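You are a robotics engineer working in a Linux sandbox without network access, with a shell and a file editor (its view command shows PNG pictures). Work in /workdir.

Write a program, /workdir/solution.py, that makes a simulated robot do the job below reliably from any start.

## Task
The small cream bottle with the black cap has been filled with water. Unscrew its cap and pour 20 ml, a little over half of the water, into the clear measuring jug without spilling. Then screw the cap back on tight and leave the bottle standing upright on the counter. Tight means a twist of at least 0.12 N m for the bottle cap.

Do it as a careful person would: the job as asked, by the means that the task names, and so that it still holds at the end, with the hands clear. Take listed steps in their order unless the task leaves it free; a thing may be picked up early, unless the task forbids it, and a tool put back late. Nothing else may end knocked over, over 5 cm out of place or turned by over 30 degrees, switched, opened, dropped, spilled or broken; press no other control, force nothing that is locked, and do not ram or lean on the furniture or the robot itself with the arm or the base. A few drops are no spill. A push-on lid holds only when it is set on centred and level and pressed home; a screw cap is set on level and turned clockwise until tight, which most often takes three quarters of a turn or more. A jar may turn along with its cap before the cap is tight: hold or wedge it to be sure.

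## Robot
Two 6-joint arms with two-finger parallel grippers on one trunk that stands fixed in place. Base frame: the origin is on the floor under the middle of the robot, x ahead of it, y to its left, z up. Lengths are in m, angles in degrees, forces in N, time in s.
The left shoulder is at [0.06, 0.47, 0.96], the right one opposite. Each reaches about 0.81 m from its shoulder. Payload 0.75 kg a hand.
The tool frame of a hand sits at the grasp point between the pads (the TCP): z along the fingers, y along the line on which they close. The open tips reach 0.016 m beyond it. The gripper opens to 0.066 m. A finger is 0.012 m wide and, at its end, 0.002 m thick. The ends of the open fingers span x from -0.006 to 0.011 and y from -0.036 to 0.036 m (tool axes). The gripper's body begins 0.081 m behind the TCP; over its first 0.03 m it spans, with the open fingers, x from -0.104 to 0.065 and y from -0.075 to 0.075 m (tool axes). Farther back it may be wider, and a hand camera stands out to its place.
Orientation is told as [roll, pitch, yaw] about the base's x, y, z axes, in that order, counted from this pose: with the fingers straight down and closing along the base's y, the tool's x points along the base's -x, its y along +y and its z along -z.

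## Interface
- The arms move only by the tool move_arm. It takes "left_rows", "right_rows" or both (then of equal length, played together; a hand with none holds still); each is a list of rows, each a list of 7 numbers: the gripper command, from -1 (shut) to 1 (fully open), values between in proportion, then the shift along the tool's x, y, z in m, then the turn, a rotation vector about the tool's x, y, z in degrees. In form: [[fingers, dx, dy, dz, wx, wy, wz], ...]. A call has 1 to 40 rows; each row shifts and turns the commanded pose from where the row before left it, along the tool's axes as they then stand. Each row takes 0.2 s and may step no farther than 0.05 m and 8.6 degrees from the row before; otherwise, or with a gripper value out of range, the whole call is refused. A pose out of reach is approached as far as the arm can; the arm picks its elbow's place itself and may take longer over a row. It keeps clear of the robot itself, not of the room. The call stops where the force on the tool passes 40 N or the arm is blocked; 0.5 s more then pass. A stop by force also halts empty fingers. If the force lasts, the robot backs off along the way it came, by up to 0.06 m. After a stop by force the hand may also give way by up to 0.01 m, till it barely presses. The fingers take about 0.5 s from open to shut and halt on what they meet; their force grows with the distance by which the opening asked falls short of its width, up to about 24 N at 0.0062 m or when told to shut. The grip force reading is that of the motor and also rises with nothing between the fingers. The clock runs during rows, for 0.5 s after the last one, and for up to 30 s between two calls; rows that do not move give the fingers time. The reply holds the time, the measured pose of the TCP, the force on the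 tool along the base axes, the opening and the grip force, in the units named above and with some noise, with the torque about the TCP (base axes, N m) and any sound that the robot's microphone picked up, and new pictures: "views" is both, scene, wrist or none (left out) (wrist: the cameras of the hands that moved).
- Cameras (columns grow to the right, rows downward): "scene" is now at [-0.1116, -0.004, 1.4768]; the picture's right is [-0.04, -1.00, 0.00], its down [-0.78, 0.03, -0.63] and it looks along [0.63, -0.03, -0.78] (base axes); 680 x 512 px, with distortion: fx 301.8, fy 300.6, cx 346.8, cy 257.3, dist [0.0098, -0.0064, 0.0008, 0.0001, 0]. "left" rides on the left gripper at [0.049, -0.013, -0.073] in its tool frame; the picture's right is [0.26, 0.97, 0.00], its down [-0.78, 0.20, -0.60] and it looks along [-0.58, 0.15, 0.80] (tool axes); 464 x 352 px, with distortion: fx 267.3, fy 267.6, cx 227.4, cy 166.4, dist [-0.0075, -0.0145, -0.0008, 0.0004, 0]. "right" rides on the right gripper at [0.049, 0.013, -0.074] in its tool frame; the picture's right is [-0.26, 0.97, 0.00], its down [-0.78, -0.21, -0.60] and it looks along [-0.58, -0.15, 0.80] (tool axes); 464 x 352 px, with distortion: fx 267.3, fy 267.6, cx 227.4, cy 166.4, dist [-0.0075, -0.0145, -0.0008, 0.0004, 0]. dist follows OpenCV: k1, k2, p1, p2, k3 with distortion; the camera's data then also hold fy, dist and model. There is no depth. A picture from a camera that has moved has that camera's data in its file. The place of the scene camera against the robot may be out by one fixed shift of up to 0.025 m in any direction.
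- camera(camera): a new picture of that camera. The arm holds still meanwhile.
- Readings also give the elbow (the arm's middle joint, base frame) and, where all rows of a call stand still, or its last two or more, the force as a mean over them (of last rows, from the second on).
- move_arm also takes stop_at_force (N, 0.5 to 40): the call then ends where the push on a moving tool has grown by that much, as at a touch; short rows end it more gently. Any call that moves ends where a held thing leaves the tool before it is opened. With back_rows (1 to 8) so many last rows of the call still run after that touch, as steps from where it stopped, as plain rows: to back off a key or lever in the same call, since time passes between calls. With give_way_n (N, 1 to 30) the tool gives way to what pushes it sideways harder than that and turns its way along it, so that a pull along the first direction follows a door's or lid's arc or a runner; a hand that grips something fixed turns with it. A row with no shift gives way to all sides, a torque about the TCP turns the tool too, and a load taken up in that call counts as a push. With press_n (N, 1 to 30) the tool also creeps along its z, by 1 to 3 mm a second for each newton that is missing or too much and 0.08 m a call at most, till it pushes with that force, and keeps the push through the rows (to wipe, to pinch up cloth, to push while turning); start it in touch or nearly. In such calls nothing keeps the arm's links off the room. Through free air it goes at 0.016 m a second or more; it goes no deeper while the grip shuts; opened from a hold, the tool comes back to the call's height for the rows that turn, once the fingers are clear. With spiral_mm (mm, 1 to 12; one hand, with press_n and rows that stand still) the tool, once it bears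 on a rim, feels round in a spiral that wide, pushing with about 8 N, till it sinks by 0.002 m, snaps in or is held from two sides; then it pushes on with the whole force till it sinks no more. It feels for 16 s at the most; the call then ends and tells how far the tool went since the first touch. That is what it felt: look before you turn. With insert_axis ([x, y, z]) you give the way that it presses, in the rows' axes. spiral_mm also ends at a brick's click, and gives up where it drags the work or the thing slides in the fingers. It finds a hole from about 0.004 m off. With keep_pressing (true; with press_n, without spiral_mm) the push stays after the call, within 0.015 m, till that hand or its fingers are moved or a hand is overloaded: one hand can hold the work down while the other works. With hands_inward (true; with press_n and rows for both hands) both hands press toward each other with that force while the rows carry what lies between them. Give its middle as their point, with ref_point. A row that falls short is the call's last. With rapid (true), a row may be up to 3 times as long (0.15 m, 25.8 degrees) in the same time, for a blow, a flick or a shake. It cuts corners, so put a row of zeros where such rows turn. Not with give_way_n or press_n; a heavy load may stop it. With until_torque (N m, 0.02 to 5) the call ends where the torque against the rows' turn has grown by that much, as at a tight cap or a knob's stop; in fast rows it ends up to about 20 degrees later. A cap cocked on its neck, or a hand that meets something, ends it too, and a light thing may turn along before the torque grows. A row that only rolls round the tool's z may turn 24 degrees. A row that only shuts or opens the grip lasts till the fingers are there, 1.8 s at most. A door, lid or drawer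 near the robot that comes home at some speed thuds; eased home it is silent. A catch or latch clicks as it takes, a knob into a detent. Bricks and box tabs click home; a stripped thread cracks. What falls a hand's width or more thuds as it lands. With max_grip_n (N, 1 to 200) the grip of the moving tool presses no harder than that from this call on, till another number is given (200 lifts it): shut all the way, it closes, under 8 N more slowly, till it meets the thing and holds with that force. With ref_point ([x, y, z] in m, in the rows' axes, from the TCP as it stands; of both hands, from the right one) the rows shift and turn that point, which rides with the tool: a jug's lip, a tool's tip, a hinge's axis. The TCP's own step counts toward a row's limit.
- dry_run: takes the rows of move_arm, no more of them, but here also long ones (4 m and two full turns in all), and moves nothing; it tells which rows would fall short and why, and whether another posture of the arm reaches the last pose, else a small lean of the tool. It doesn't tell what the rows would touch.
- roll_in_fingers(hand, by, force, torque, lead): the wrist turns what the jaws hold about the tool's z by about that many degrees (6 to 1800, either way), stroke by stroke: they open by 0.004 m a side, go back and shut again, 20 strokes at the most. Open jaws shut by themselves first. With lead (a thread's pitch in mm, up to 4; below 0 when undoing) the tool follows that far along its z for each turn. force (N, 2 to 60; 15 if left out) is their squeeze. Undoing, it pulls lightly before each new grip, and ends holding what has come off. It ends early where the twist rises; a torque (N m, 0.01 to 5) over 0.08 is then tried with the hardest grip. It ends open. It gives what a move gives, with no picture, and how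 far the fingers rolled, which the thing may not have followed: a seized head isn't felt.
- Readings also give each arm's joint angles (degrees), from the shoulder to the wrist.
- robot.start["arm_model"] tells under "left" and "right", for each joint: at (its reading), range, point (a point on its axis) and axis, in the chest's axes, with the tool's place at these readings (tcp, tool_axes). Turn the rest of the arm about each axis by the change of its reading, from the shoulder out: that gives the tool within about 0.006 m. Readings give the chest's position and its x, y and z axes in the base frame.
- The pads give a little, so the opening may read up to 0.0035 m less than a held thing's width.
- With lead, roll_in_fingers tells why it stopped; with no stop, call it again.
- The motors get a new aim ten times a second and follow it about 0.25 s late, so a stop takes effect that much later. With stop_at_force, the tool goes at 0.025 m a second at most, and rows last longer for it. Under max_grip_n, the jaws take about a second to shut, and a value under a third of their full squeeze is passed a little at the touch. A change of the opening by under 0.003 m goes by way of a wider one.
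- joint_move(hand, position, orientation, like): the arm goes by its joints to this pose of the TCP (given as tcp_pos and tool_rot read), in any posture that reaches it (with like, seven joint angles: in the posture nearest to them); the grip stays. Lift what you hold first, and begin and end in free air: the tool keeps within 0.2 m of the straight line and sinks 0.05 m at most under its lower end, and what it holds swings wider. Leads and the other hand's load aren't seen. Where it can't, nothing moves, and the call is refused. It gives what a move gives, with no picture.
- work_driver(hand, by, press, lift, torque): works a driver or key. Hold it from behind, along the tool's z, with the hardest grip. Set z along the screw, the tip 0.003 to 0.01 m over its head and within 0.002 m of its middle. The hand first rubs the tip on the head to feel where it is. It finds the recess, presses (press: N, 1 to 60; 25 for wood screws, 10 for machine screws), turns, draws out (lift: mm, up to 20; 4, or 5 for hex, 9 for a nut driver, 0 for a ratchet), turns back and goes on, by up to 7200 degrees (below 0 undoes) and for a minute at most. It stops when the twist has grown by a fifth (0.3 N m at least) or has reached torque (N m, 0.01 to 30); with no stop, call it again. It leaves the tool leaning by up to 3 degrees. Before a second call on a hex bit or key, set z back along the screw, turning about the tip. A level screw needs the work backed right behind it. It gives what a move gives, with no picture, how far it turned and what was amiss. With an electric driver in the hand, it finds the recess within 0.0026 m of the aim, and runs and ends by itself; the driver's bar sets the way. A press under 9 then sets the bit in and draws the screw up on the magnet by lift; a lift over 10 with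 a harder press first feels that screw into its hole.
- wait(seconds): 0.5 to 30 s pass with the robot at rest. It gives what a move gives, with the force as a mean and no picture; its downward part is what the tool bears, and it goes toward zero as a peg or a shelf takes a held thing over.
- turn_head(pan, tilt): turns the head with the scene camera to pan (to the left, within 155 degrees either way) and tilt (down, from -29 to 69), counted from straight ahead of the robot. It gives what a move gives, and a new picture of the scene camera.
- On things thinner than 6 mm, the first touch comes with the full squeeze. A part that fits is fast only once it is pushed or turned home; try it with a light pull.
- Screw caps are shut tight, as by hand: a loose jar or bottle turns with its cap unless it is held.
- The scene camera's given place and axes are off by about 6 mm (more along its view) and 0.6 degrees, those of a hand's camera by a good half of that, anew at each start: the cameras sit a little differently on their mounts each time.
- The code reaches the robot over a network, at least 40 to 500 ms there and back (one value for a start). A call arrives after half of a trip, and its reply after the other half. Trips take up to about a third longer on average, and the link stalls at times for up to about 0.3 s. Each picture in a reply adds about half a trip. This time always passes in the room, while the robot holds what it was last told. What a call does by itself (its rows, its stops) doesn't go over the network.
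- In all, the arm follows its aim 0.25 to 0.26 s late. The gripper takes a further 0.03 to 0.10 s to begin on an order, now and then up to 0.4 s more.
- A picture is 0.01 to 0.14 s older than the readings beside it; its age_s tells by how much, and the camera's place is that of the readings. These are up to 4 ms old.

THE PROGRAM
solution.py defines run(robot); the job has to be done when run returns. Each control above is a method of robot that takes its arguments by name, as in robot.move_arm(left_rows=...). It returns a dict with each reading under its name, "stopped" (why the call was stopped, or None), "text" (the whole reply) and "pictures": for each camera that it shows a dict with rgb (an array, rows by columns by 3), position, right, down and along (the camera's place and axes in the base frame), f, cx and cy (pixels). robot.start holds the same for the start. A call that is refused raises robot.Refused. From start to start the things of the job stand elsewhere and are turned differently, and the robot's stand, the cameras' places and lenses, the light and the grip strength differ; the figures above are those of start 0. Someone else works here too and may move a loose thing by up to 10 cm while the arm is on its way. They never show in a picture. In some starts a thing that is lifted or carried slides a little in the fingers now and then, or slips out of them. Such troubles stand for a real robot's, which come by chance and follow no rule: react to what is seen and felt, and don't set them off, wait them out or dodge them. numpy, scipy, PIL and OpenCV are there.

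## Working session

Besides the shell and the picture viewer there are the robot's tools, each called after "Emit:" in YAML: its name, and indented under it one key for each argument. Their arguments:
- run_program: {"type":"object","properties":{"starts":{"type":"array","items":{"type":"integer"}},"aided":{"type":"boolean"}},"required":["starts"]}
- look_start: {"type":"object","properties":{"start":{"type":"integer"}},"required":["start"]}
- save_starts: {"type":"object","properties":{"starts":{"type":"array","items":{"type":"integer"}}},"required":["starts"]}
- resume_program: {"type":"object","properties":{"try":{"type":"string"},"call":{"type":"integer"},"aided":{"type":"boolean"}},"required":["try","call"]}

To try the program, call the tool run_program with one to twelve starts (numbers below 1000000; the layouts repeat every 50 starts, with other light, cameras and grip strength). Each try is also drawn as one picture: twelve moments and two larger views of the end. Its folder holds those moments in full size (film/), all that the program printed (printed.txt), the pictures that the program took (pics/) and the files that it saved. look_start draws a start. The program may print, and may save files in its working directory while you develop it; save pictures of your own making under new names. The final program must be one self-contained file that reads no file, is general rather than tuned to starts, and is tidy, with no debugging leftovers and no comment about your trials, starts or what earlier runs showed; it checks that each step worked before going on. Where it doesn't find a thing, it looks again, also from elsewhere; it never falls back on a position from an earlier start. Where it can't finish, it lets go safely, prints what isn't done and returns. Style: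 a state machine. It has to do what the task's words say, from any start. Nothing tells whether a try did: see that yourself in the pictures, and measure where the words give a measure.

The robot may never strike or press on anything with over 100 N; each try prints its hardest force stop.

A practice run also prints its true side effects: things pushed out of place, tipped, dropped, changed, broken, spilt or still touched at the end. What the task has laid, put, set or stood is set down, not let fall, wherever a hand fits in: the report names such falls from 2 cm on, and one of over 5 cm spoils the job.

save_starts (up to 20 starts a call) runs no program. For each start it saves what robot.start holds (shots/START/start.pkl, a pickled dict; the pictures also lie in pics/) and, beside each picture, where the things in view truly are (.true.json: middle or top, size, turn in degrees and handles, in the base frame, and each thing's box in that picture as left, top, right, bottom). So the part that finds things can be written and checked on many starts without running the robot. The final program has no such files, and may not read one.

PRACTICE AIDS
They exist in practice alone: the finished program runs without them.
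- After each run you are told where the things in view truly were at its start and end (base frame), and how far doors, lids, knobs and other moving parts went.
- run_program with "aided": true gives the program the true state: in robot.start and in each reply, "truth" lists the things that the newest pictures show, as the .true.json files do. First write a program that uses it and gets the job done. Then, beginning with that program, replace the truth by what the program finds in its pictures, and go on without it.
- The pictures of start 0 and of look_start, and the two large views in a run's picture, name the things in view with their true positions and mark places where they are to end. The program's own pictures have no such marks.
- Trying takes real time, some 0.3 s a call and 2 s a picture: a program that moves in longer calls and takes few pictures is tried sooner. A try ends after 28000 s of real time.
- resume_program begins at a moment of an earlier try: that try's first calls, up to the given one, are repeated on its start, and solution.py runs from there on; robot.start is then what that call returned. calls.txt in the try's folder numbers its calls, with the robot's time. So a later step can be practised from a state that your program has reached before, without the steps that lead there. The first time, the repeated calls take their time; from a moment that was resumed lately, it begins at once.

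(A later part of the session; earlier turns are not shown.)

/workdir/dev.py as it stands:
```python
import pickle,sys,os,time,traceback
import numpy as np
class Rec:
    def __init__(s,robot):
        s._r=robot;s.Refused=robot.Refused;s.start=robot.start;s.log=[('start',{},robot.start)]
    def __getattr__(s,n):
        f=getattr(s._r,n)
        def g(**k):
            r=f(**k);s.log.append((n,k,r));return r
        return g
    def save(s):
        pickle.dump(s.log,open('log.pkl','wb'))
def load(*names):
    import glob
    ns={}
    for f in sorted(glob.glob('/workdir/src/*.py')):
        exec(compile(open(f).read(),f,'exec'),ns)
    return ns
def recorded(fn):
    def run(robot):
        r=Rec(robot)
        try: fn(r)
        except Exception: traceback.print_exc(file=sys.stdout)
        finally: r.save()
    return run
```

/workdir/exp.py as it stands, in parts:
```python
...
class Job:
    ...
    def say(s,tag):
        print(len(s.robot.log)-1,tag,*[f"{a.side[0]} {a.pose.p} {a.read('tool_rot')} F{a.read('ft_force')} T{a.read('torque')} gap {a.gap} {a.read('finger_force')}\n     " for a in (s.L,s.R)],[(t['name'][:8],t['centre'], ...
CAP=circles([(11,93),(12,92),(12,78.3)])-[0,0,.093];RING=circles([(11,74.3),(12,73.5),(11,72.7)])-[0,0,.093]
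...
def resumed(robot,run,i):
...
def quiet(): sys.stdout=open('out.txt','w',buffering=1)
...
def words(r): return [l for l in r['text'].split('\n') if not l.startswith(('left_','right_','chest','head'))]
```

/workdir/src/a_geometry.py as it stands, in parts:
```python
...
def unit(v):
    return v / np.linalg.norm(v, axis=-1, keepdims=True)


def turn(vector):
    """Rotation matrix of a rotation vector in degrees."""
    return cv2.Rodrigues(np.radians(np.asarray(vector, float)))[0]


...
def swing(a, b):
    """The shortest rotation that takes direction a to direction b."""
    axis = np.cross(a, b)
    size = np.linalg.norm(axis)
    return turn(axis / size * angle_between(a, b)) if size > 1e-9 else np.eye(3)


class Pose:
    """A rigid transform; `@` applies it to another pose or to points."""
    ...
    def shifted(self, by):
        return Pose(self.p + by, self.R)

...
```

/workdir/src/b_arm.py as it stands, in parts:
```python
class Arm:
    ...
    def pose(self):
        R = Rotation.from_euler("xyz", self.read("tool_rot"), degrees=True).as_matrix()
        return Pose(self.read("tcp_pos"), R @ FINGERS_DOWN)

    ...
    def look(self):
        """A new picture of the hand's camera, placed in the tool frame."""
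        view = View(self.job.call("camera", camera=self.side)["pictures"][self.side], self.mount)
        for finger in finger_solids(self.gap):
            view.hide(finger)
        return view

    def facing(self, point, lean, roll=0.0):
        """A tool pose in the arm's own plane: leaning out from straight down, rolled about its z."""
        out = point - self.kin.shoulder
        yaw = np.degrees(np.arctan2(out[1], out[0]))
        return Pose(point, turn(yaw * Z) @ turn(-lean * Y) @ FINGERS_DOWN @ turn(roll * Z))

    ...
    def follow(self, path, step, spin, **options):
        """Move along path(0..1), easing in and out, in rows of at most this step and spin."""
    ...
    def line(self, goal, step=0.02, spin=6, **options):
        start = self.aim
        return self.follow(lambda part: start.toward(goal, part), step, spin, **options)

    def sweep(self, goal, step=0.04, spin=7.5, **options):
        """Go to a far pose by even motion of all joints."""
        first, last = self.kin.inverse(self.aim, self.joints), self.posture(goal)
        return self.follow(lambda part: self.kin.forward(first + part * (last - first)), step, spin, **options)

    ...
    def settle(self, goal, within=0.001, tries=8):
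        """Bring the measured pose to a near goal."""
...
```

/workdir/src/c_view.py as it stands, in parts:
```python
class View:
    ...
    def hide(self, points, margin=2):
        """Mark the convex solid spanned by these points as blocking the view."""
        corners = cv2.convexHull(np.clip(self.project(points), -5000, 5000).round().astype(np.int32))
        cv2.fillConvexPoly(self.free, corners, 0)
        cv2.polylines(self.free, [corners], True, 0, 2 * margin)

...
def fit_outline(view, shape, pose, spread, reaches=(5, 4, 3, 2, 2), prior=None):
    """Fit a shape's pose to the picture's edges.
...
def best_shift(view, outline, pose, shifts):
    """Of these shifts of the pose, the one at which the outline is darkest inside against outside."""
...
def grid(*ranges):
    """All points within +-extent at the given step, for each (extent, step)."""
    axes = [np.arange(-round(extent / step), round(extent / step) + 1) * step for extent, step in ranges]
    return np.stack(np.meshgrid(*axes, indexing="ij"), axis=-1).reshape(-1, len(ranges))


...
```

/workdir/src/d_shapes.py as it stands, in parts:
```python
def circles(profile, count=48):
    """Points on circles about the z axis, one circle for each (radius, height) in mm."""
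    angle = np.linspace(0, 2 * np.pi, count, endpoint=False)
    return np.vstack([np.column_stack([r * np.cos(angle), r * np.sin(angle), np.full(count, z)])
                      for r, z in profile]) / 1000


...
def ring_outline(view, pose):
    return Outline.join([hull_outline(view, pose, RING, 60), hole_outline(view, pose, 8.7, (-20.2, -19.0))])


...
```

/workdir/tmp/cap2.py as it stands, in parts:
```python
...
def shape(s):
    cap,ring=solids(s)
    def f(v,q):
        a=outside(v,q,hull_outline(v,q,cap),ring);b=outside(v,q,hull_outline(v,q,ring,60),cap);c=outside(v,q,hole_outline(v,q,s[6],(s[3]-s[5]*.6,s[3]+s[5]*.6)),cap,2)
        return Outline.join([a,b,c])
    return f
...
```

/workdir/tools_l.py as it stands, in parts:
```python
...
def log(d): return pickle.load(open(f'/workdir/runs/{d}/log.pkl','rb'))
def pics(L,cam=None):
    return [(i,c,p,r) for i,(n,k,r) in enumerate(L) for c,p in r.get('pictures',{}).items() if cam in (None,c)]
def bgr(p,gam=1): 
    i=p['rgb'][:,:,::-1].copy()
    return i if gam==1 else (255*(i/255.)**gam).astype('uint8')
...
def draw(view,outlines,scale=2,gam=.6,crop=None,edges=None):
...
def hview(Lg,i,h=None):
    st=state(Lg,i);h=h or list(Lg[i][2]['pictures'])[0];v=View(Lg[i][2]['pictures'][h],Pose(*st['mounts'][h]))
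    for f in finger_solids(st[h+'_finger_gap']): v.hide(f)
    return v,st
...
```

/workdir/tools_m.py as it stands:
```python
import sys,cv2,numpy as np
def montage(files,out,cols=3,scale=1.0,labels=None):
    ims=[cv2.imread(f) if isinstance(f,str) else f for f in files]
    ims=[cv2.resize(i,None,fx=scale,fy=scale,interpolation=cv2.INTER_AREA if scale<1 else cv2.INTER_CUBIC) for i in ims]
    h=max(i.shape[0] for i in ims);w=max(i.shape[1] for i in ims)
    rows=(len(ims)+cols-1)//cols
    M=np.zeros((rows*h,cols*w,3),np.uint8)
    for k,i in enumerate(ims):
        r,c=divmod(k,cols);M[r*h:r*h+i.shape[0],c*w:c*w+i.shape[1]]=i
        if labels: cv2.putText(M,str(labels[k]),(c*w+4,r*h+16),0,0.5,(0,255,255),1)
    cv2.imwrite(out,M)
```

```bash
cd /workdir; grep -v "^ *r \[" runs/012_start2/out.txt | cut -c1-150; cat > tmp/s.py <<'E'
import sys;sys.path.insert(0,'/workdir')
from tools_l import *
P=[x for x in pics(log('012_start2'),'right') if x[0]>92]
montage([bgr(p,.7)[0:280,110:330] for i,c,p,r in P],'tmp/a.png',8,1.15,[f'{i}' for i,c,p,r in P])
E
python tmp/s.py
```

```text
99 tilt 66 l [0.2531 0.3994 1.1488] [  0.    0.5 -20.9] F[ 4.5 -2.1  3.4] T[-0.07  0.14  0.01] gap 0.0211 27.7
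      [('shower g', [0.44, -0.215, 1.028], 63, -168.0, {}), ('measurin', [0.398, -0.151, 0.872], 0, 75.0, {}), ('bottle c', [0.261, 0.398, 1.142], 5, 
102 waited l [0.2526 0.3998 1.149 ] [  0.    0.5 -20.9] F[ 4.3 -1.5  2. ] T[-0.05  0.1   0.  ] gap 0.0211 28.0
      [('shower g', [0.439, -0.215, 1.028], 63, -168.0, {}), ('measurin', [0.398, -0.151, 0.872], 0, 75.0, {}), ('bottle c', [0.261, 0.399, 1.142], 5,
['time: 175.2', "right joints allow a turn about the tool's z of: [240.0, -110.0]"]
['time: 183.1']
108 tilt 72 l [0.2523 0.4001 1.1493] [  0.1   0.3 -20.8] F[ 2.5 -1.   1.1] T[-0.01 -0.01  0.  ] gap 0.0211 27.6
      [('shower g', [0.439, -0.215, 1.029], 69, -162.0, {}), ('measurin', [0.398, -0.151, 0.872], 0, 75.0, {}), ('bottle c', [0.261, 0.399, 1.142], 5,
111 waited l [0.2522 0.4002 1.1495] [  0.1   0.3 -20.8] F[ 2.3 -0.5  2. ] T[-0.03  0.06  0.03] gap 0.0211 27.6
      [('shower g', [0.439, -0.215, 1.029], 69, -162.0, {}), ('measurin', [0.398, -0.151, 0.872], 0, 75.0, {}), ('bottle c', [0.261, 0.399, 1.142], 5,
['time: 197.8', "right joints allow a turn about the tool's z of: [240.0, -100.0]"]
['time: 205.7']
117 tilt 76 l [0.2521 0.4005 1.1496] [  0.1   0.2 -20.8] F[ 1.6 -1.3  1.6] T[-0.04  0.    0.01] gap 0.0211 28.3
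      [('shower g', [0.439, -0.215, 1.031], 73, -159.0, {}), ('measurin', [0.398, -0.151, 0.872], 0, 75.0, {}), ('bottle c', [0.26, 0.399, 1.143], 5, 
120 waited l [0.252  0.4005 1.1497] [  0.1   0.1 -20.8] F[ 1.3 -0.5  0.6] T[-0.02 -0.01  0.02] gap 0.0211 28.1
      [('shower g', [0.439, -0.216, 1.031], 73, -159.0, {}), ('measurin', [0.398, -0.151, 0.872], 0, 75.0, {}), ('bottle c', [0.26, 0.399, 1.143], 5, 
['time: 220.7', "right joints allow a turn about the tool's z of: [250.0, -100.0]"]
['time: 228.6']
126 tilt 80 l [0.2519 0.4006 1.1499] [  0.1   0.1 -20.8] F[ 1.3  0.1 -0.3] T[ 0.   -0.02  0.04] gap 0.0211 28.4
      [('shower g', [0.438, -0.215, 1.032], 77, -155.0, {}), ('measurin', [0.398, -0.151, 0.872], 0, 75.0, {}), ('bottle c', [0.26, 0.399, 1.143], 5, 
129 waited l [0.2519 0.4005 1.1501] [  0.1   0.1 -20.8] F[1.9 0.2 0.7] T[ 0.02 -0.01 -0.02] gap 0.0211 28.2
      [('shower g', [0.438, -0.215, 1.032], 77, -155.0, {}), ('measurin', [0.398, -0.151, 0.872], 0, 75.0, {}), ('bottle c', [0.26, 0.399, 1.143], 5, 
['time: 244.1', "right joints allow a turn about the tool's z of: [250.0, -90.0]"]
['time: 251.9']
135 tilt 83 l [0.2518 0.4006 1.1502] [  0.1   0.  -20.8] F[ 0.7 -0.5  0.1] T[-0.01  0.01  0.  ] gap 0.021 27.9
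      [('shower g', [0.438, -0.216, 1.032], 80, -152.0, {}), ('measurin', [0.398, -0.151, 0.872], 0, 75.0, {}), ('bottle c', [0.26, 0.399, 1.143], 5, 
138 waited l [0.2518 0.4006 1.1502] [  0.1   0.  -20.8] F[ 1.3 -0.5  0. ] T[ 0.   -0.03  0.01] gap 0.021 27.7
      [('shower g', [0.438, -0.216, 1.032], 80, -152.0, {}), ('measurin', [0.398, -0.151, 0.872], 0, 75.0, {}), ('bottle c', [0.26, 0.399, 1.143], 5, 
['time: 267.6', "right joints allow a turn about the tool's z of: [250.0, -90.0]"]
['time: 275.5']
144 tilt 86 l [0.2517 0.4006 1.1503] [  0.1   0.  -20.8] F[ 0.2 -0.7  0.8] T[0.01 0.01 0.  ] gap 0.021 27.9
      [('shower g', [0.438, -0.215, 1.032], 83, -149.0, {}), ('measurin', [0.398, -0.151, 0.872], 0, 75.0, {}), ('bottle c', [0.26, 0.399, 1.143], 5, 
147 waited l [0.2517 0.4006 1.1503] [  0.1   0.  -20.8] F[ 0.2  0.2 -0.3] T[ 0.02 -0.04  0.01] gap 0.021 28.5
      [('shower g', [0.438, -0.216, 1.032], 83, -149.0, {}), ('measurin', [0.398, -0.151, 0.872], 0, 75.0, {}), ('bottle c', [0.26, 0.399, 1.143], 5, 
['time: 291.4', "right joints allow a turn about the tool's z of: [260.0, -90.0]"]
['time: 299.2']
153 tilt 89 l [0.2517 0.4006 1.1503] [  0.1   0.  -20.8] F[0.4 0.5 1.1] T[ 0.03 -0.02  0.01] gap 0.021 27.4
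      [('shower g', [0.438, -0.215, 1.033], 86, -146.0, {}), ('measurin', [0.398, -0.151, 0.872], 0, 75.0, {}), ('bottle c', [0.26, 0.399, 1.143], 5, 
156 waited l [0.2517 0.4007 1.1504] [  0.1   0.  -20.8] F[ 0.  -0.5 -0.3] T[0.   0.02 0.04] gap 0.021 27.4
      [('shower g', [0.438, -0.216, 1.033], 86, -146.0, {}), ('measurin', [0.398, -0.151, 0.872], 0, 75.0, {}), ('bottle c', [0.26, 0.399, 1.143], 5, 
['time: 315.3', "right joints allow a turn about the tool's z of: [260.0, -80.0]"]
['time: 323.1']
```

View /workdir/tmp/a.png

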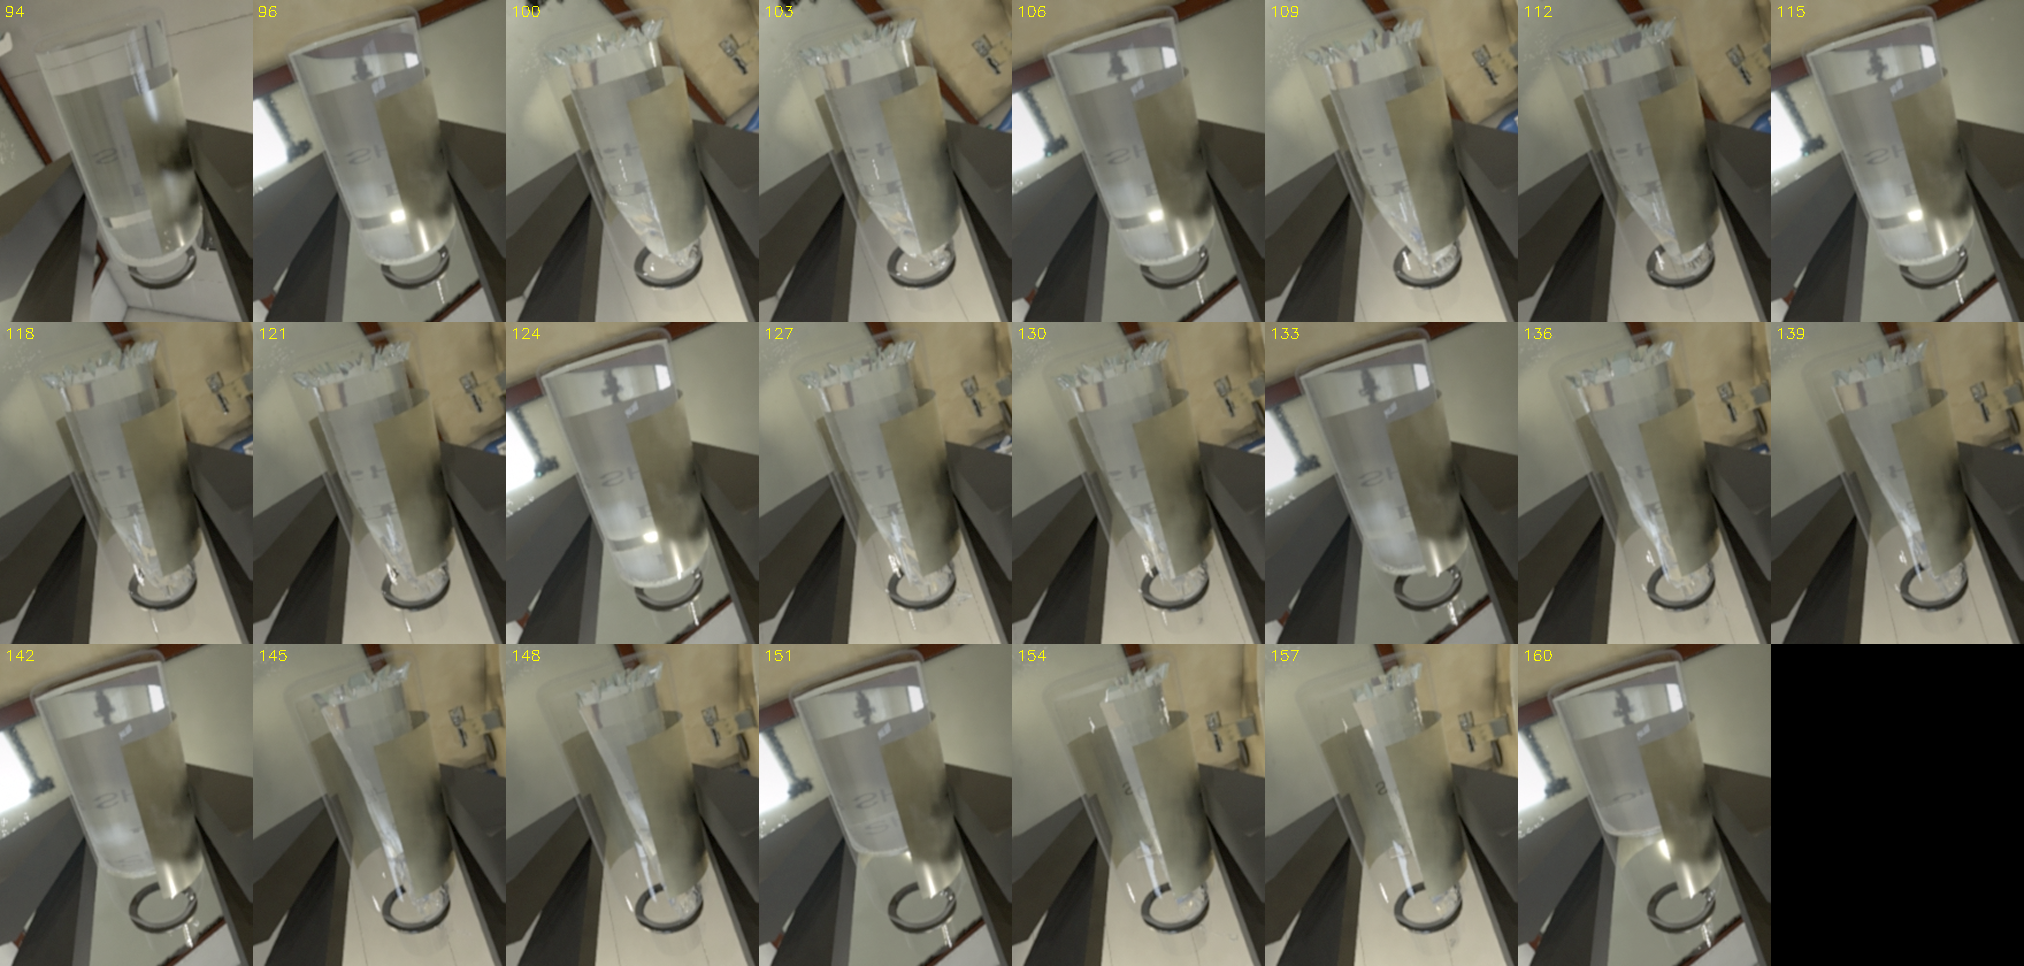

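```bash
cd /workdir; cat > tmp/s.py <<'E'
import sys;sys.path.insert(0,'/workdir')
from tools_l import *
Lg=log('012_start2');ims=[]
for i in (96,133,142,151,160):
    v,st=hview(Lg,i)
    ring=v.pose.p+v.ray([110+160/1.15,(905-644)/1.15])*.125
    q=Pose(ring,swing(Z,-X))@Pose([0,0,.0196])
    if i!=96: q=q0
    q,sc=best_shift(v,ring_outline(v,q),q,grid((.006,.0005),(.006,.0005),(.02,.002))@v.pose.R.T)
    q,sh=fit_outline(v,ring_outline,q,[.01]*3+[3,3,.01]);q0=q
    if i==96:
        v2,_=hview(Lg,160);ring=v.pose.p+v.ray([110+160/1.15,(905-644)/1.15])*.125;q=Pose(ring,swing(Z,-X))@Pose([0,0,.0196])
        q,sc=best_shift(v2,ring_outline(v2,q),q,grid((.006,.0005),(.006,.0005),(.02,.002))@v.pose.R.T)
        q0,sh=fit_outline(v2,ring_outline,q,[.01]*3+[3,3,.01]);q=q0
    print(i,q.p*1000,q.axis,sh,(q@np.array([0,0,-.093]))*1000)
    lv=circles([(14.5,z-93) for z in range(0,80,10)],60)
    eye=q.inv@v.pose.p;near=(lv[:,:2]@unit(eye[:2]))>0.002
    ims.append(draw(v,[(ring_outline(v,q),q),(lv[near],q)],3,.7,crop=(130,0,170,280)))
    ims.append(draw(v,[],3,.7,crop=(130,0,170,280)))
montage([ims[k] for k in (0,1,3,5,7,9,8)],'tmp/a.png',4)
E
python tmp/s.py
```

```text
96 [-52.238  -0.27   -6.203] [-0.995 -0.001 -0.097] 0.75 [40.326 -0.216  2.79 ]
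133 [-52.142  -0.225  -6.166] [-0.996  0.004 -0.094] 0.6 [40.443 -0.603  2.596]
142 [-52.077  -0.234  -6.369] [-0.995  0.002 -0.1  ] 0.74 [40.458 -0.388  2.913]
151 [-52.132  -0.218  -6.298] [-0.995  0.002 -0.098] 0.73 [40.416 -0.433  2.856]
160 [-52.105  -0.244  -6.369] [-0.995 -0.    -0.1  ] 0.75 [40.434 -0.201  2.889]
```

View /workdir/tmp/a.png

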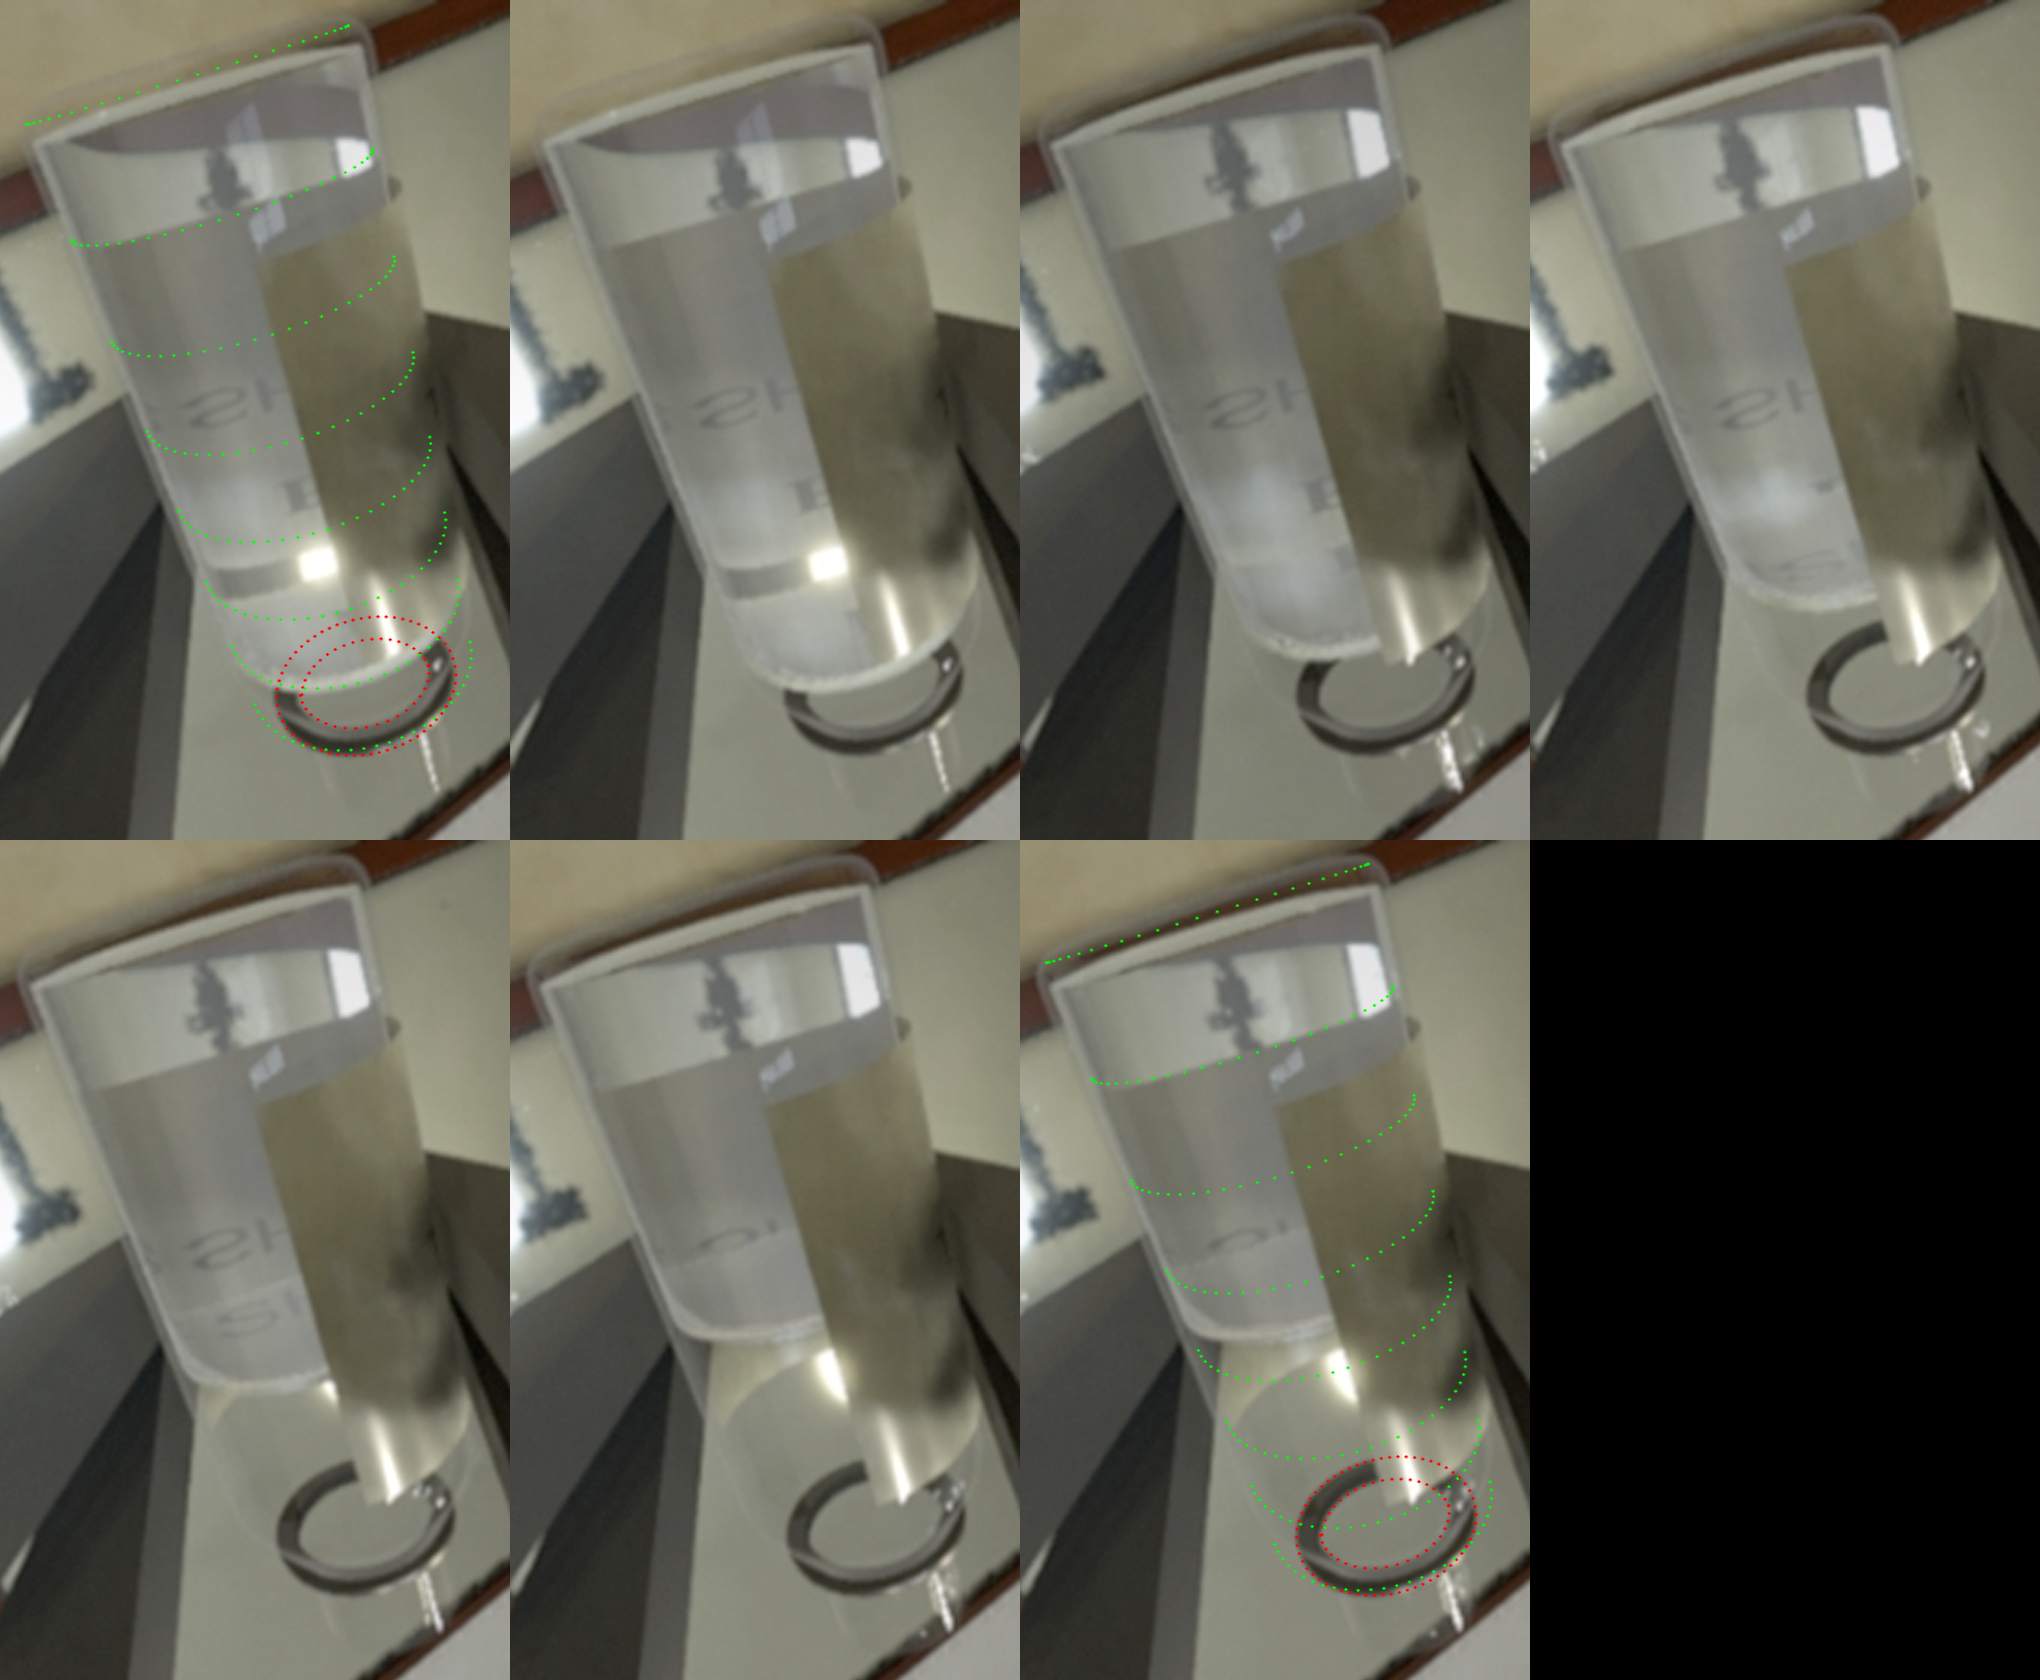

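```bash
cd /workdir; cat >> exp.py <<'E'
def fit(v,pose,shape,wide=.012,tilt=6,tag=''):
    if wide: pose,sc=best_shift(v,shape(v,pose),pose,grid((wide,.001),(wide,.001),(wide*.7,.003))@v.pose.R.T)
    else: sc=0
    pose,sh=fit_outline(v,shape,pose,[.01]*3+[tilt,tilt,.01],(5,4,3,3,2,2));print('   ',tag,pose.p*1000,pose.axis,round(sc,2),round(sh,2))
    return pose
E
cat > solution.py <<'E'
import sys;sys.path.insert(0,'/workdir')
from exp import *
@dev.recorded
def run(robot):
    quiet()
    j=resumed(robot,'012_start2',160);L,R=j.L,j.R
    bot=Pose([-.0521,-.0002,-.0063],swing(Z,unit(np.array([-.995,0,-.098]))))
    g=R.facing(np.array([.29,.17,1.04]),90-5.6);R.sweep(g,step=.02);R.settle(g,.002)
    v=R.look();bot=fit(v,bot,ring_outline,0,tag='ring R')
    top=(R.pose@bot).p+[.021,-.012,0]
    L.sweep(L.facing(top+[0,0,.05],0));L.settle(L.facing(top+[0,0,.05],0),.002)
    cap=Pose([-.0052,0.0004,-.0008],swing(Z,-unit(np.array([0,-.03,1.]))))
    ring=Pose(top)
    for k,(roll,h) in enumerate([(0,.04),(0,.03),(-160,.03),(-160,.024),(-160,.02),(-160,.02)]):
        if k==2: L.line(L.aim@Pose(R=turn(-160*Z)),spin=8)
        v=L.look();print(len(robot.log)-1);fit(v,cap,cap_outline,0,tag='cap');s=fit(v,L.pose.inv@ring,ring_outline,.03 if k==0 else .008,tag='ring');ring=L.pose@s
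        vr=R.look();fit(vr,bot,ring_outline,0,tag='ring R')
        c=L.pose@cap;Rn=swing(c.axis,ring.axis)
        goal=Pose(ring.p+h*ring.axis,Rn@c.R)@cap.inv
        print(L.settle(goal,.0008));j.say('aligned')
    v=L.look();s=fit(v,L.pose.inv@ring,ring_outline,.008,tag='ring');print('ring in cap',(cap.inv@s).p*1000,(cap.inv@s).axis);R.look()
    for k in range(5):
        r=L.line(L.aim@Pose([0,0,.004]),.004);j.say('down');L.look();R.look()
E
```

```text
(no output)
```

Emit:
resume_program:
  try: "012_start2"
  call: 160
  aided: true

```text
start 2: the program ran to its end; ended at 404 s after 53 calls; force stops 0; side effects: gel is still touched; gel/cap is still touched; picture: runs/013_start2/film.png
truly, at the start (base frame, m): shower gel bottle middle [0.311, 0.356, 0.845], turned -132.0 degrees; measuring jug middle [0.398, -0.151, 0.872], turned 75.0 degrees; bottle cap middle [0.311, 0.356, 0.886], turned -132.0 degrees
truly, at the end (base frame, m): shower gel bottle middle [0.309, 0.159, 1.03], turned -159.0 degrees; measuring jug middle [0.398, -0.151, 0.872], turned 75.0 degrees; bottle cap middle [0.306, 0.162, 1.082], turned 168.0 degrees
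```

```bash
cd /workdir; cat runs/013_start2/out.txt | sed "s/('measurin[^)]*), //" | cut -c1-200; cat > tmp/s.py <<'E'
import sys;sys.path.insert(0,'/workdir')
from tools_l import *
P=[x for x in pics(log('013_start2')) if x[0]>160]
montage([bgr(p,.7)[(50 if c=='left' else 130):(270 if c=='left' else 350),130:330] for i,c,p,r in P],'tmp/a.png',8,1.25,[f'{i}' for i,c,p,r in P])
E
python tmp/s.py
```

```text
    ring R [-52.1921  -0.207   -6.1787] [-0.9955  0.0037 -0.0945] 0 0.78
168
    cap [-5.8892  0.0696 -1.1244] [-0.0126 -0.0067 -0.9999] 0 0.98
    ring [10.7623  3.1723 56.1706] [-0.0333  0.0943 -0.995 ] 0.39 0.75
    ring R [-52.1839  -0.2163  -6.1942] [-0.9955  0.002  -0.0943] 0 0.82
(2, np.float64(0.0006772386162988709), np.float64(0.3651075714065238))
172 aligned l [0.305  0.1725 1.1278] [ -3.8   1.4 -52.2] F[-1.2  1.9 -1.5] T[-0.19  0.01 -0.05] gap 0.021 27.8
      r [0.2887 0.1698 1.0398] [ -1.  -84.2  71.1] F[ 0.3  1.2 -0.4] T[ 0.14 -0.02 -0.04] gap 0.0266 27.9
      [('shower g', [0.308, 0.16, 1.038], 4, -159.0, {}), ('bottle c', [0.31, 0.162, 1.118], 1, 10.0, {})]
173
    cap [-5.9185  0.0576 -1.1104] [-0.0087 -0.0095 -0.9999] 0 0.76
    ring [-6.4396  0.208  38.0938] [-0.0064  0.0434 -0.999 ] 0.36 0.72
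    ring R [-52.21    -0.1877  -6.148 ] [-0.9956  0.004  -0.0932] 0 0.77
(2, np.float64(0.0007847127110329187), np.float64(0.23879738210195448))
177 aligned l [0.3063 0.1715 1.1195] [ -4.5   1.4 -52.2] F[ 4.9 -6.6  6.3] T[0.35 0.14 0.  ] gap 0.021 27.9
      r [0.2888 0.1697 1.0397] [ -1.1 -84.1  71.2] F[ 0.5  1.6 -0.2] T[ 0.1   0.02 -0.04] gap 0.0266 28.1
      [('shower g', [0.308, 0.16, 1.038], 4, -159.0, {}), ('bottle c', [0.311, 0.161, 1.109], 0, 10.0, {})]
179
    cap [-6.0473  0.1772 -1.0617] [-0.0219  0.0084 -0.9997] 0 0.85
    ring [ 4.4631 -2.2325 27.9795] [ 0.0039 -0.0513 -0.9987] 0.36 0.82
    ring R [-52.237   -0.2269  -6.1451] [-0.9956  0.0021 -0.0938] 0 0.78
(1, np.float64(0.0006094129340670326), np.float64(0.17830931763814561))
182 aligned l [0.3126 0.1637 1.1204] [  9.6   0.  107.5] F[-8.2  7.6 -7.5] T[-0.16 -0.33  0.09] gap 0.021 28.0
      r [0.2889 0.1696 1.0398] [ -1.2 -84.1  71.2] F[-0.2  0.9  0.4] T[ 0.01 -0.03 -0.03] gap 0.0266 28.2
      [('shower g', [0.308, 0.16, 1.038], 4, -159.0, {}), ('bottle c', [0.312, 0.162, 1.109], 6, 170.0, {})]
183
    cap [-6.3491  0.1601 -1.1165] [-0.0574 -0.0066 -0.9983] 0 0.62
    ring [-4.127  -0.788  28.2756] [-0.0047  0.0318 -0.9995] 0.21 0.58
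    ring R [-52.182   -0.1619  -6.1654] [-0.9957  0.0047 -0.093 ] 0 0.77
(2, np.float64(0.00047488761284629553), np.float64(0.2001097619389673))
187 aligned l [0.3119 0.1621 1.1153] [  9.6   0.1 107.4] F[ 1.1 -0.9  0.7] T[-0.03  0.04  0.01] gap 0.021 27.5
      r [0.2889 0.1695 1.0399] [ -1.2 -84.1  71.2] F[-0.3  0.5 -0.8] T[ 0.02 -0.01 -0.04] gap 0.0266 28.7
      [('shower g', [0.308, 0.16, 1.038], 4, -159.0, {}), ('bottle c', [0.311, 0.161, 1.104], 6, 169.0, {})]
188
    cap [-6.0904  0.1923 -1.2801] [-0.0396  0.0021 -0.9992] 0 0.6
    ring [-4.8987 -1.1724 22.7108] [ 0.0078  0.0519 -0.9986] 0.13 0.47
    ring R [-52.1544  -0.1687  -6.2184] [-0.9956  0.004  -0.0941] 0 0.77
(1, np.float64(0.0005733040533132341), np.float64(0.33173645641304816))
191 aligned l [0.3117 0.162  1.1119] [  8.6  -0.5 107.2] F[ 0.9 -1.4  2.9] T[0.11 0.22 0.  ] gap 0.021 28.1
      r [0.2889 0.1695 1.0399] [ -1.2 -84.1  71.2] F[ 0.1  0.5 -0.3] T[-0.02  0.03  0.  ] gap 0.0266 28.1
      [('shower g', [0.308, 0.16, 1.038], 4, -159.0, {}), ('bottle c', [0.311, 0.161, 1.101], 5, 169.0, {})]
192
    cap [-6.3018  0.2035 -1.0555] [-0.0445  0.0056 -0.999 ] 0 0.67
    ring [-8.2424  2.0271 26.8375] [-0.0514  0.1918 -0.9801] 0.12 0.44
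    ring R [-52.1217  -0.1217  -6.2659] [-0.9953  0.0064 -0.0965] 0 0.77
(2, np.float64(0.0007510415453096371), np.float64(0.5126251663014137))
196 aligned l [0.3035 0.1636 1.1059] [ -1.1   2.8 107. ] F[0.5 0.8 0.7] T[-0.01  0.15 -0.05] gap 0.021 28.2
      r [0.2889 0.1695 1.04  ] [ -1.2 -84.1  71.2] F[ 0.3 -0.7 -0.5] T[ 0.01 -0.02  0.  ] gap 0.0266 27.4
      [('shower g', [0.308, 0.16, 1.038], 4, -159.0, {}), ('bottle c', [0.305, 0.163, 1.097], 6, 169.0, {})]
    ring [-3.6905 -2.7365 18.4229] [ 0.0385 -0.0646 -0.9972] 0.26 0.47
ring in cap [  1.5095   2.5587 -19.3083] [0.0385 0.0944 0.9948]
199 down l [0.304  0.1632 1.1023] [ -1.1   2.8 107. ] F[ 6.5 -6.7  7.6] T[0.23 0.27 0.01] gap 0.021 28.4
      r [0.2889 0.1695 1.04  ] [ -1.2 -84.1  71.2] F[-0.3  0.7  0. ] T[ 0.01 -0.03  0.  ] gap 0.0266 28.1
      [('shower g', [0.308, 0.16, 1.038], 4, -159.0, {}), ('bottle c', [0.305, 0.162, 1.093], 6, 168.0, {})]
202 down l [0.3049 0.1627 1.0988] [ -1.3   2.8 107. ] F[ 7.2 -8.7 11.2] T[ 0.28  0.23 -0.03] gap 0.021 28.2
      r [0.2894 0.1694 1.0395] [  1.2 -84.   68.8] F[-0.4  0.5 -1. ] T[ 0.27 -0.08 -0.01] gap 0.0266 27.5
      [('shower g', [0.308, 0.16, 1.038], 5, -159.0, {}), ('bottle c', [0.306, 0.162, 1.09], 6, 168.0, {})]
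205 down l [0.3054 0.1623 1.0974] [ -1.4   2.9 107. ] F[ 7.  -7.3 12.2] T[ 0.42  0.04 -0.01] gap 0.021 27.9
      r [0.2901 0.1691 1.0383] [  2.1 -83.8  67.8] F[ 1.5 -1.  -1.4] T[ 0.21 -0.06 -0.03] gap 0.0266 28.3
      [('shower g', [0.309, 0.159, 1.036], 5, -159.0, {}), ('bottle c', [0.307, 0.161, 1.089], 6, 168.0, {})]
208 down l [0.3052 0.1626 1.0941] [ -1.5   3.  107. ] F[  8.  -10.8  16.5] T[0.35 0.09 0.02] gap 0.021 27.6
      r [0.2899 0.169  1.035 ] [  2.2 -83.4  67.8] F[-0.2 -1.5 -3.2] T[ 0.47 -0.19  0.03] gap 0.0266 28.2
      [('shower g', [0.309, 0.159, 1.033], 5, -159.0, {}), ('bottle c', [0.307, 0.161, 1.085], 6, 168.0, {})]
211 down l [0.3052 0.1626 1.0915] [ -1.6   3.2 107. ] F[ 7.3 -9.1 15.6] T[0.39 0.03 0.02] gap 0.021 27.8
      r [0.2897 0.1691 1.0325] [  2.2 -83.1  67.7] F[ 0.2 -2.1 -4.3] T[ 0.45 -0.13 -0.04] gap 0.0266 28.4
      [('shower g', [0.309, 0.159, 1.03], 5, -159.0, {}), ('bottle c', [0.307, 0.162, 1.082], 6, 168.0, {})]
```

View /workdir/tmp/a.png

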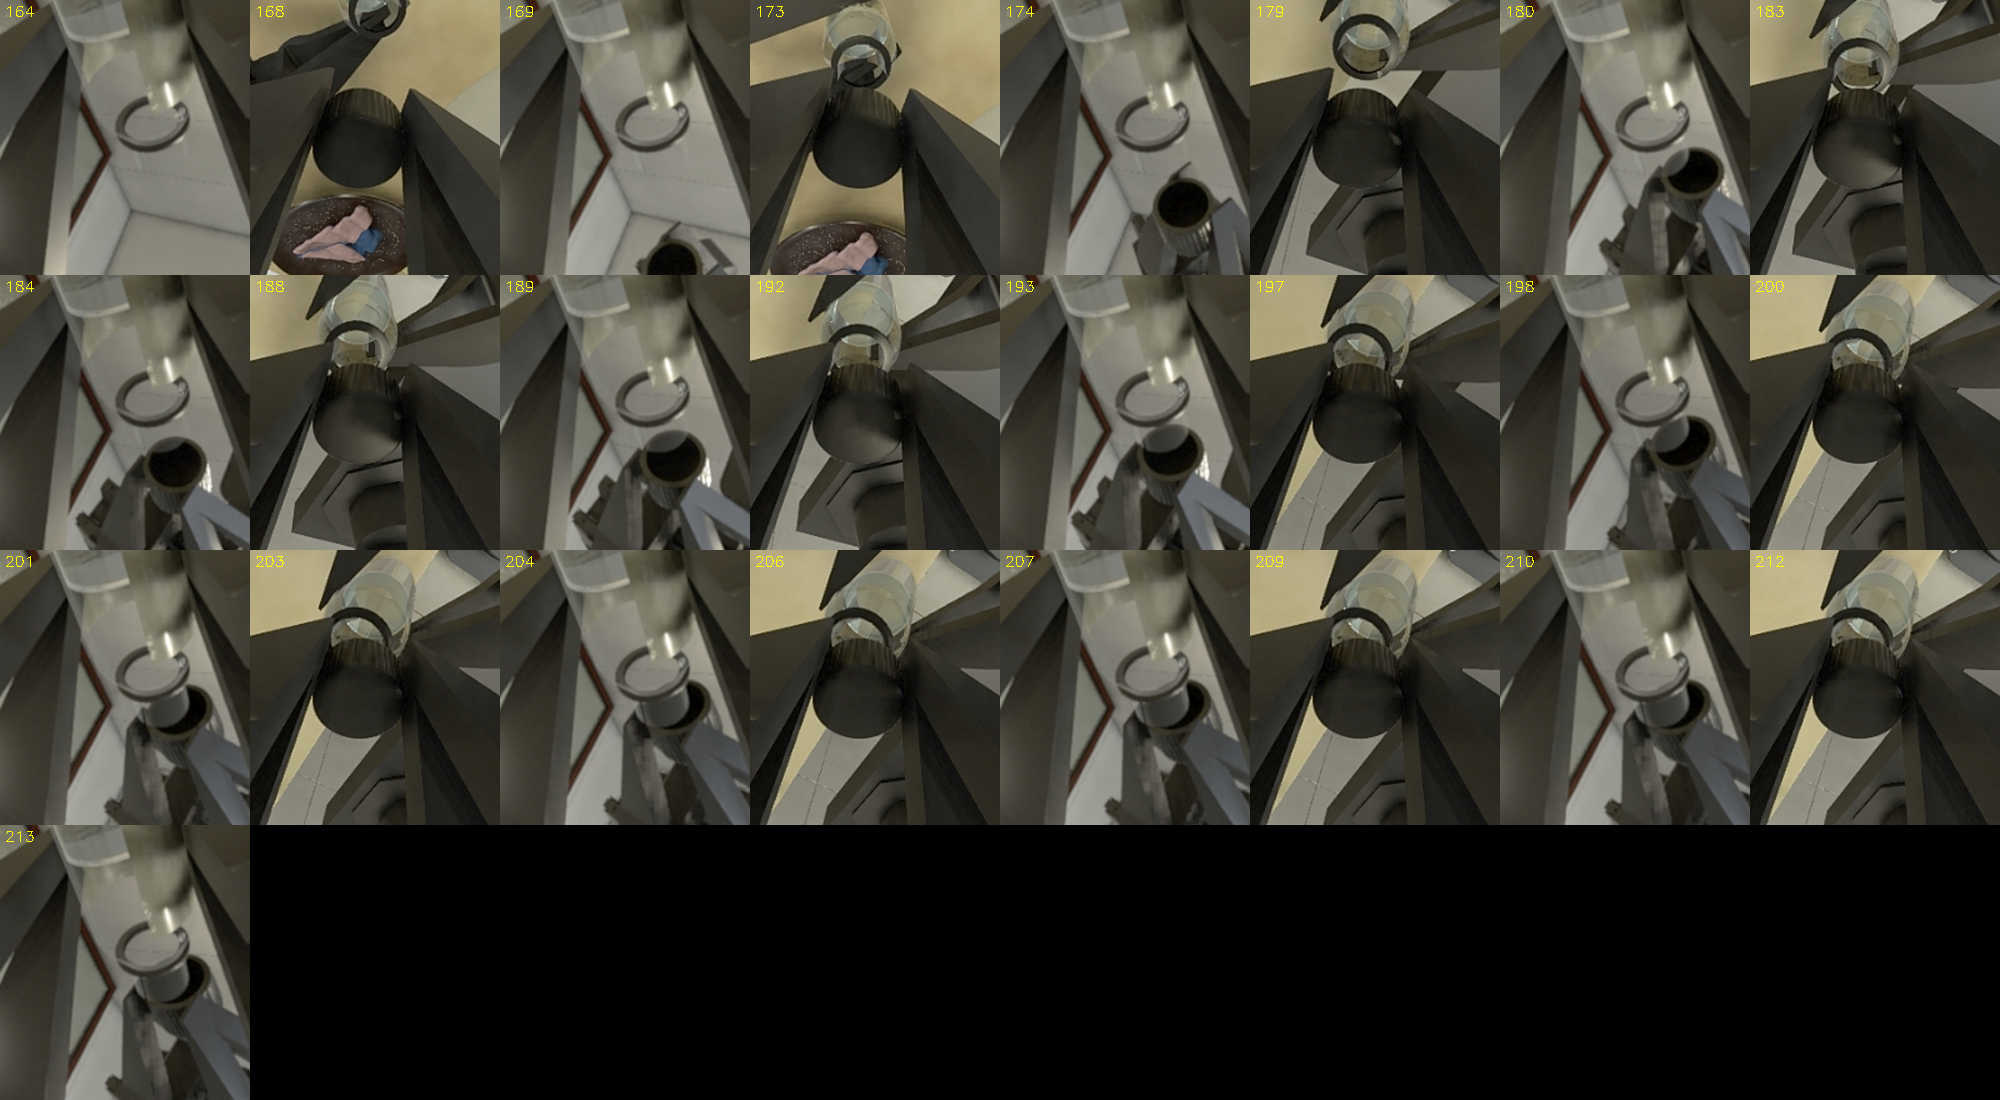

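```bash
cd /workdir; cat > solution.py <<'E'
import sys;sys.path.insert(0,'/workdir')
from exp import *
@dev.recorded
def run(robot):
    quiet()
    j=resumed(robot,'013_start2',177);L,R=j.L,j.R
    cap=Pose([-.0059,0.0001,-.0011],swing(Z,-unit(np.array([.01,.008,1.]))))
    ring=L.pose@cap@Pose([0,0,-.03]);R0=L.pose.R
    for k,h in enumerate([.028,.028,.022,.016,.016]):
        v=L.look();v.hide(cap@CAP);print(len(robot.log)-1)
        q=L.pose.inv@ring
        if k==0: s=fit(v,q,ring_outline,.008,tilt=2,tag='ring')
        else:
            s,sh=fit_outline(v,ring_outline,q,[.005,.005,.001,.3,.3,.01],(5,4,3,2,2));print('    ring',s.p*1000,s.axis,sh)
        ring=L.pose@s;print('    ring in cap',(cap.inv@s).p*1000,ring.p*1000);R.look()
        goal=Pose(ring.p+h*ring.axis-R0@cap.p,R0)
        print(L.settle(goal,.0006));j.say('aligned')
    L.look();R.look()
    for k in range(5):
        r=L.line(L.aim.shifted(-.004*ring.axis),.004);j.say('down');v=L.look();R.look();v.hide(cap@CAP)
        s,sh=fit_outline(v,ring_outline,L.pose.inv@ring,[.002,.002,.004,.3,.3,.01],(5,4,3,2,2));print('    ring in cap',(cap.inv@s).p*1000,sh)
    for k in range(6):
        c=L.aim@cap
        a=L.aim
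        r=L.follow(lambda t:Pose(c.p,turn(-28*t*c.axis)@c.R)@cap.inv,.01,8);j.say('turn');print(words(r))
    L.look();R.look()
E
```

```text
(no output)
```

Emit:
resume_program:
  try: "013_start2"
  call: 177
  aided: true

```text
start 2: the program ran to its end; ended at 443 s after 65 calls; force stops 0; side effects: gel is still touched; gel/cap is still touched; picture: runs/014_start2/film.png
truly, at the start (base frame, m): shower gel bottle middle [0.311, 0.356, 0.845], turned -132.0 degrees; measuring jug middle [0.398, -0.151, 0.872], turned 75.0 degrees; bottle cap middle [0.311, 0.356, 0.886], turned -132.0 degrees
truly, at the end (base frame, m): shower gel bottle middle [0.304, 0.161, 1.035], turned -159.0 degrees; measuring jug middle [0.398, -0.151, 0.872], turned 75.0 degrees; bottle cap middle [0.306, 0.16, 1.077], turned -159.0 degrees
```

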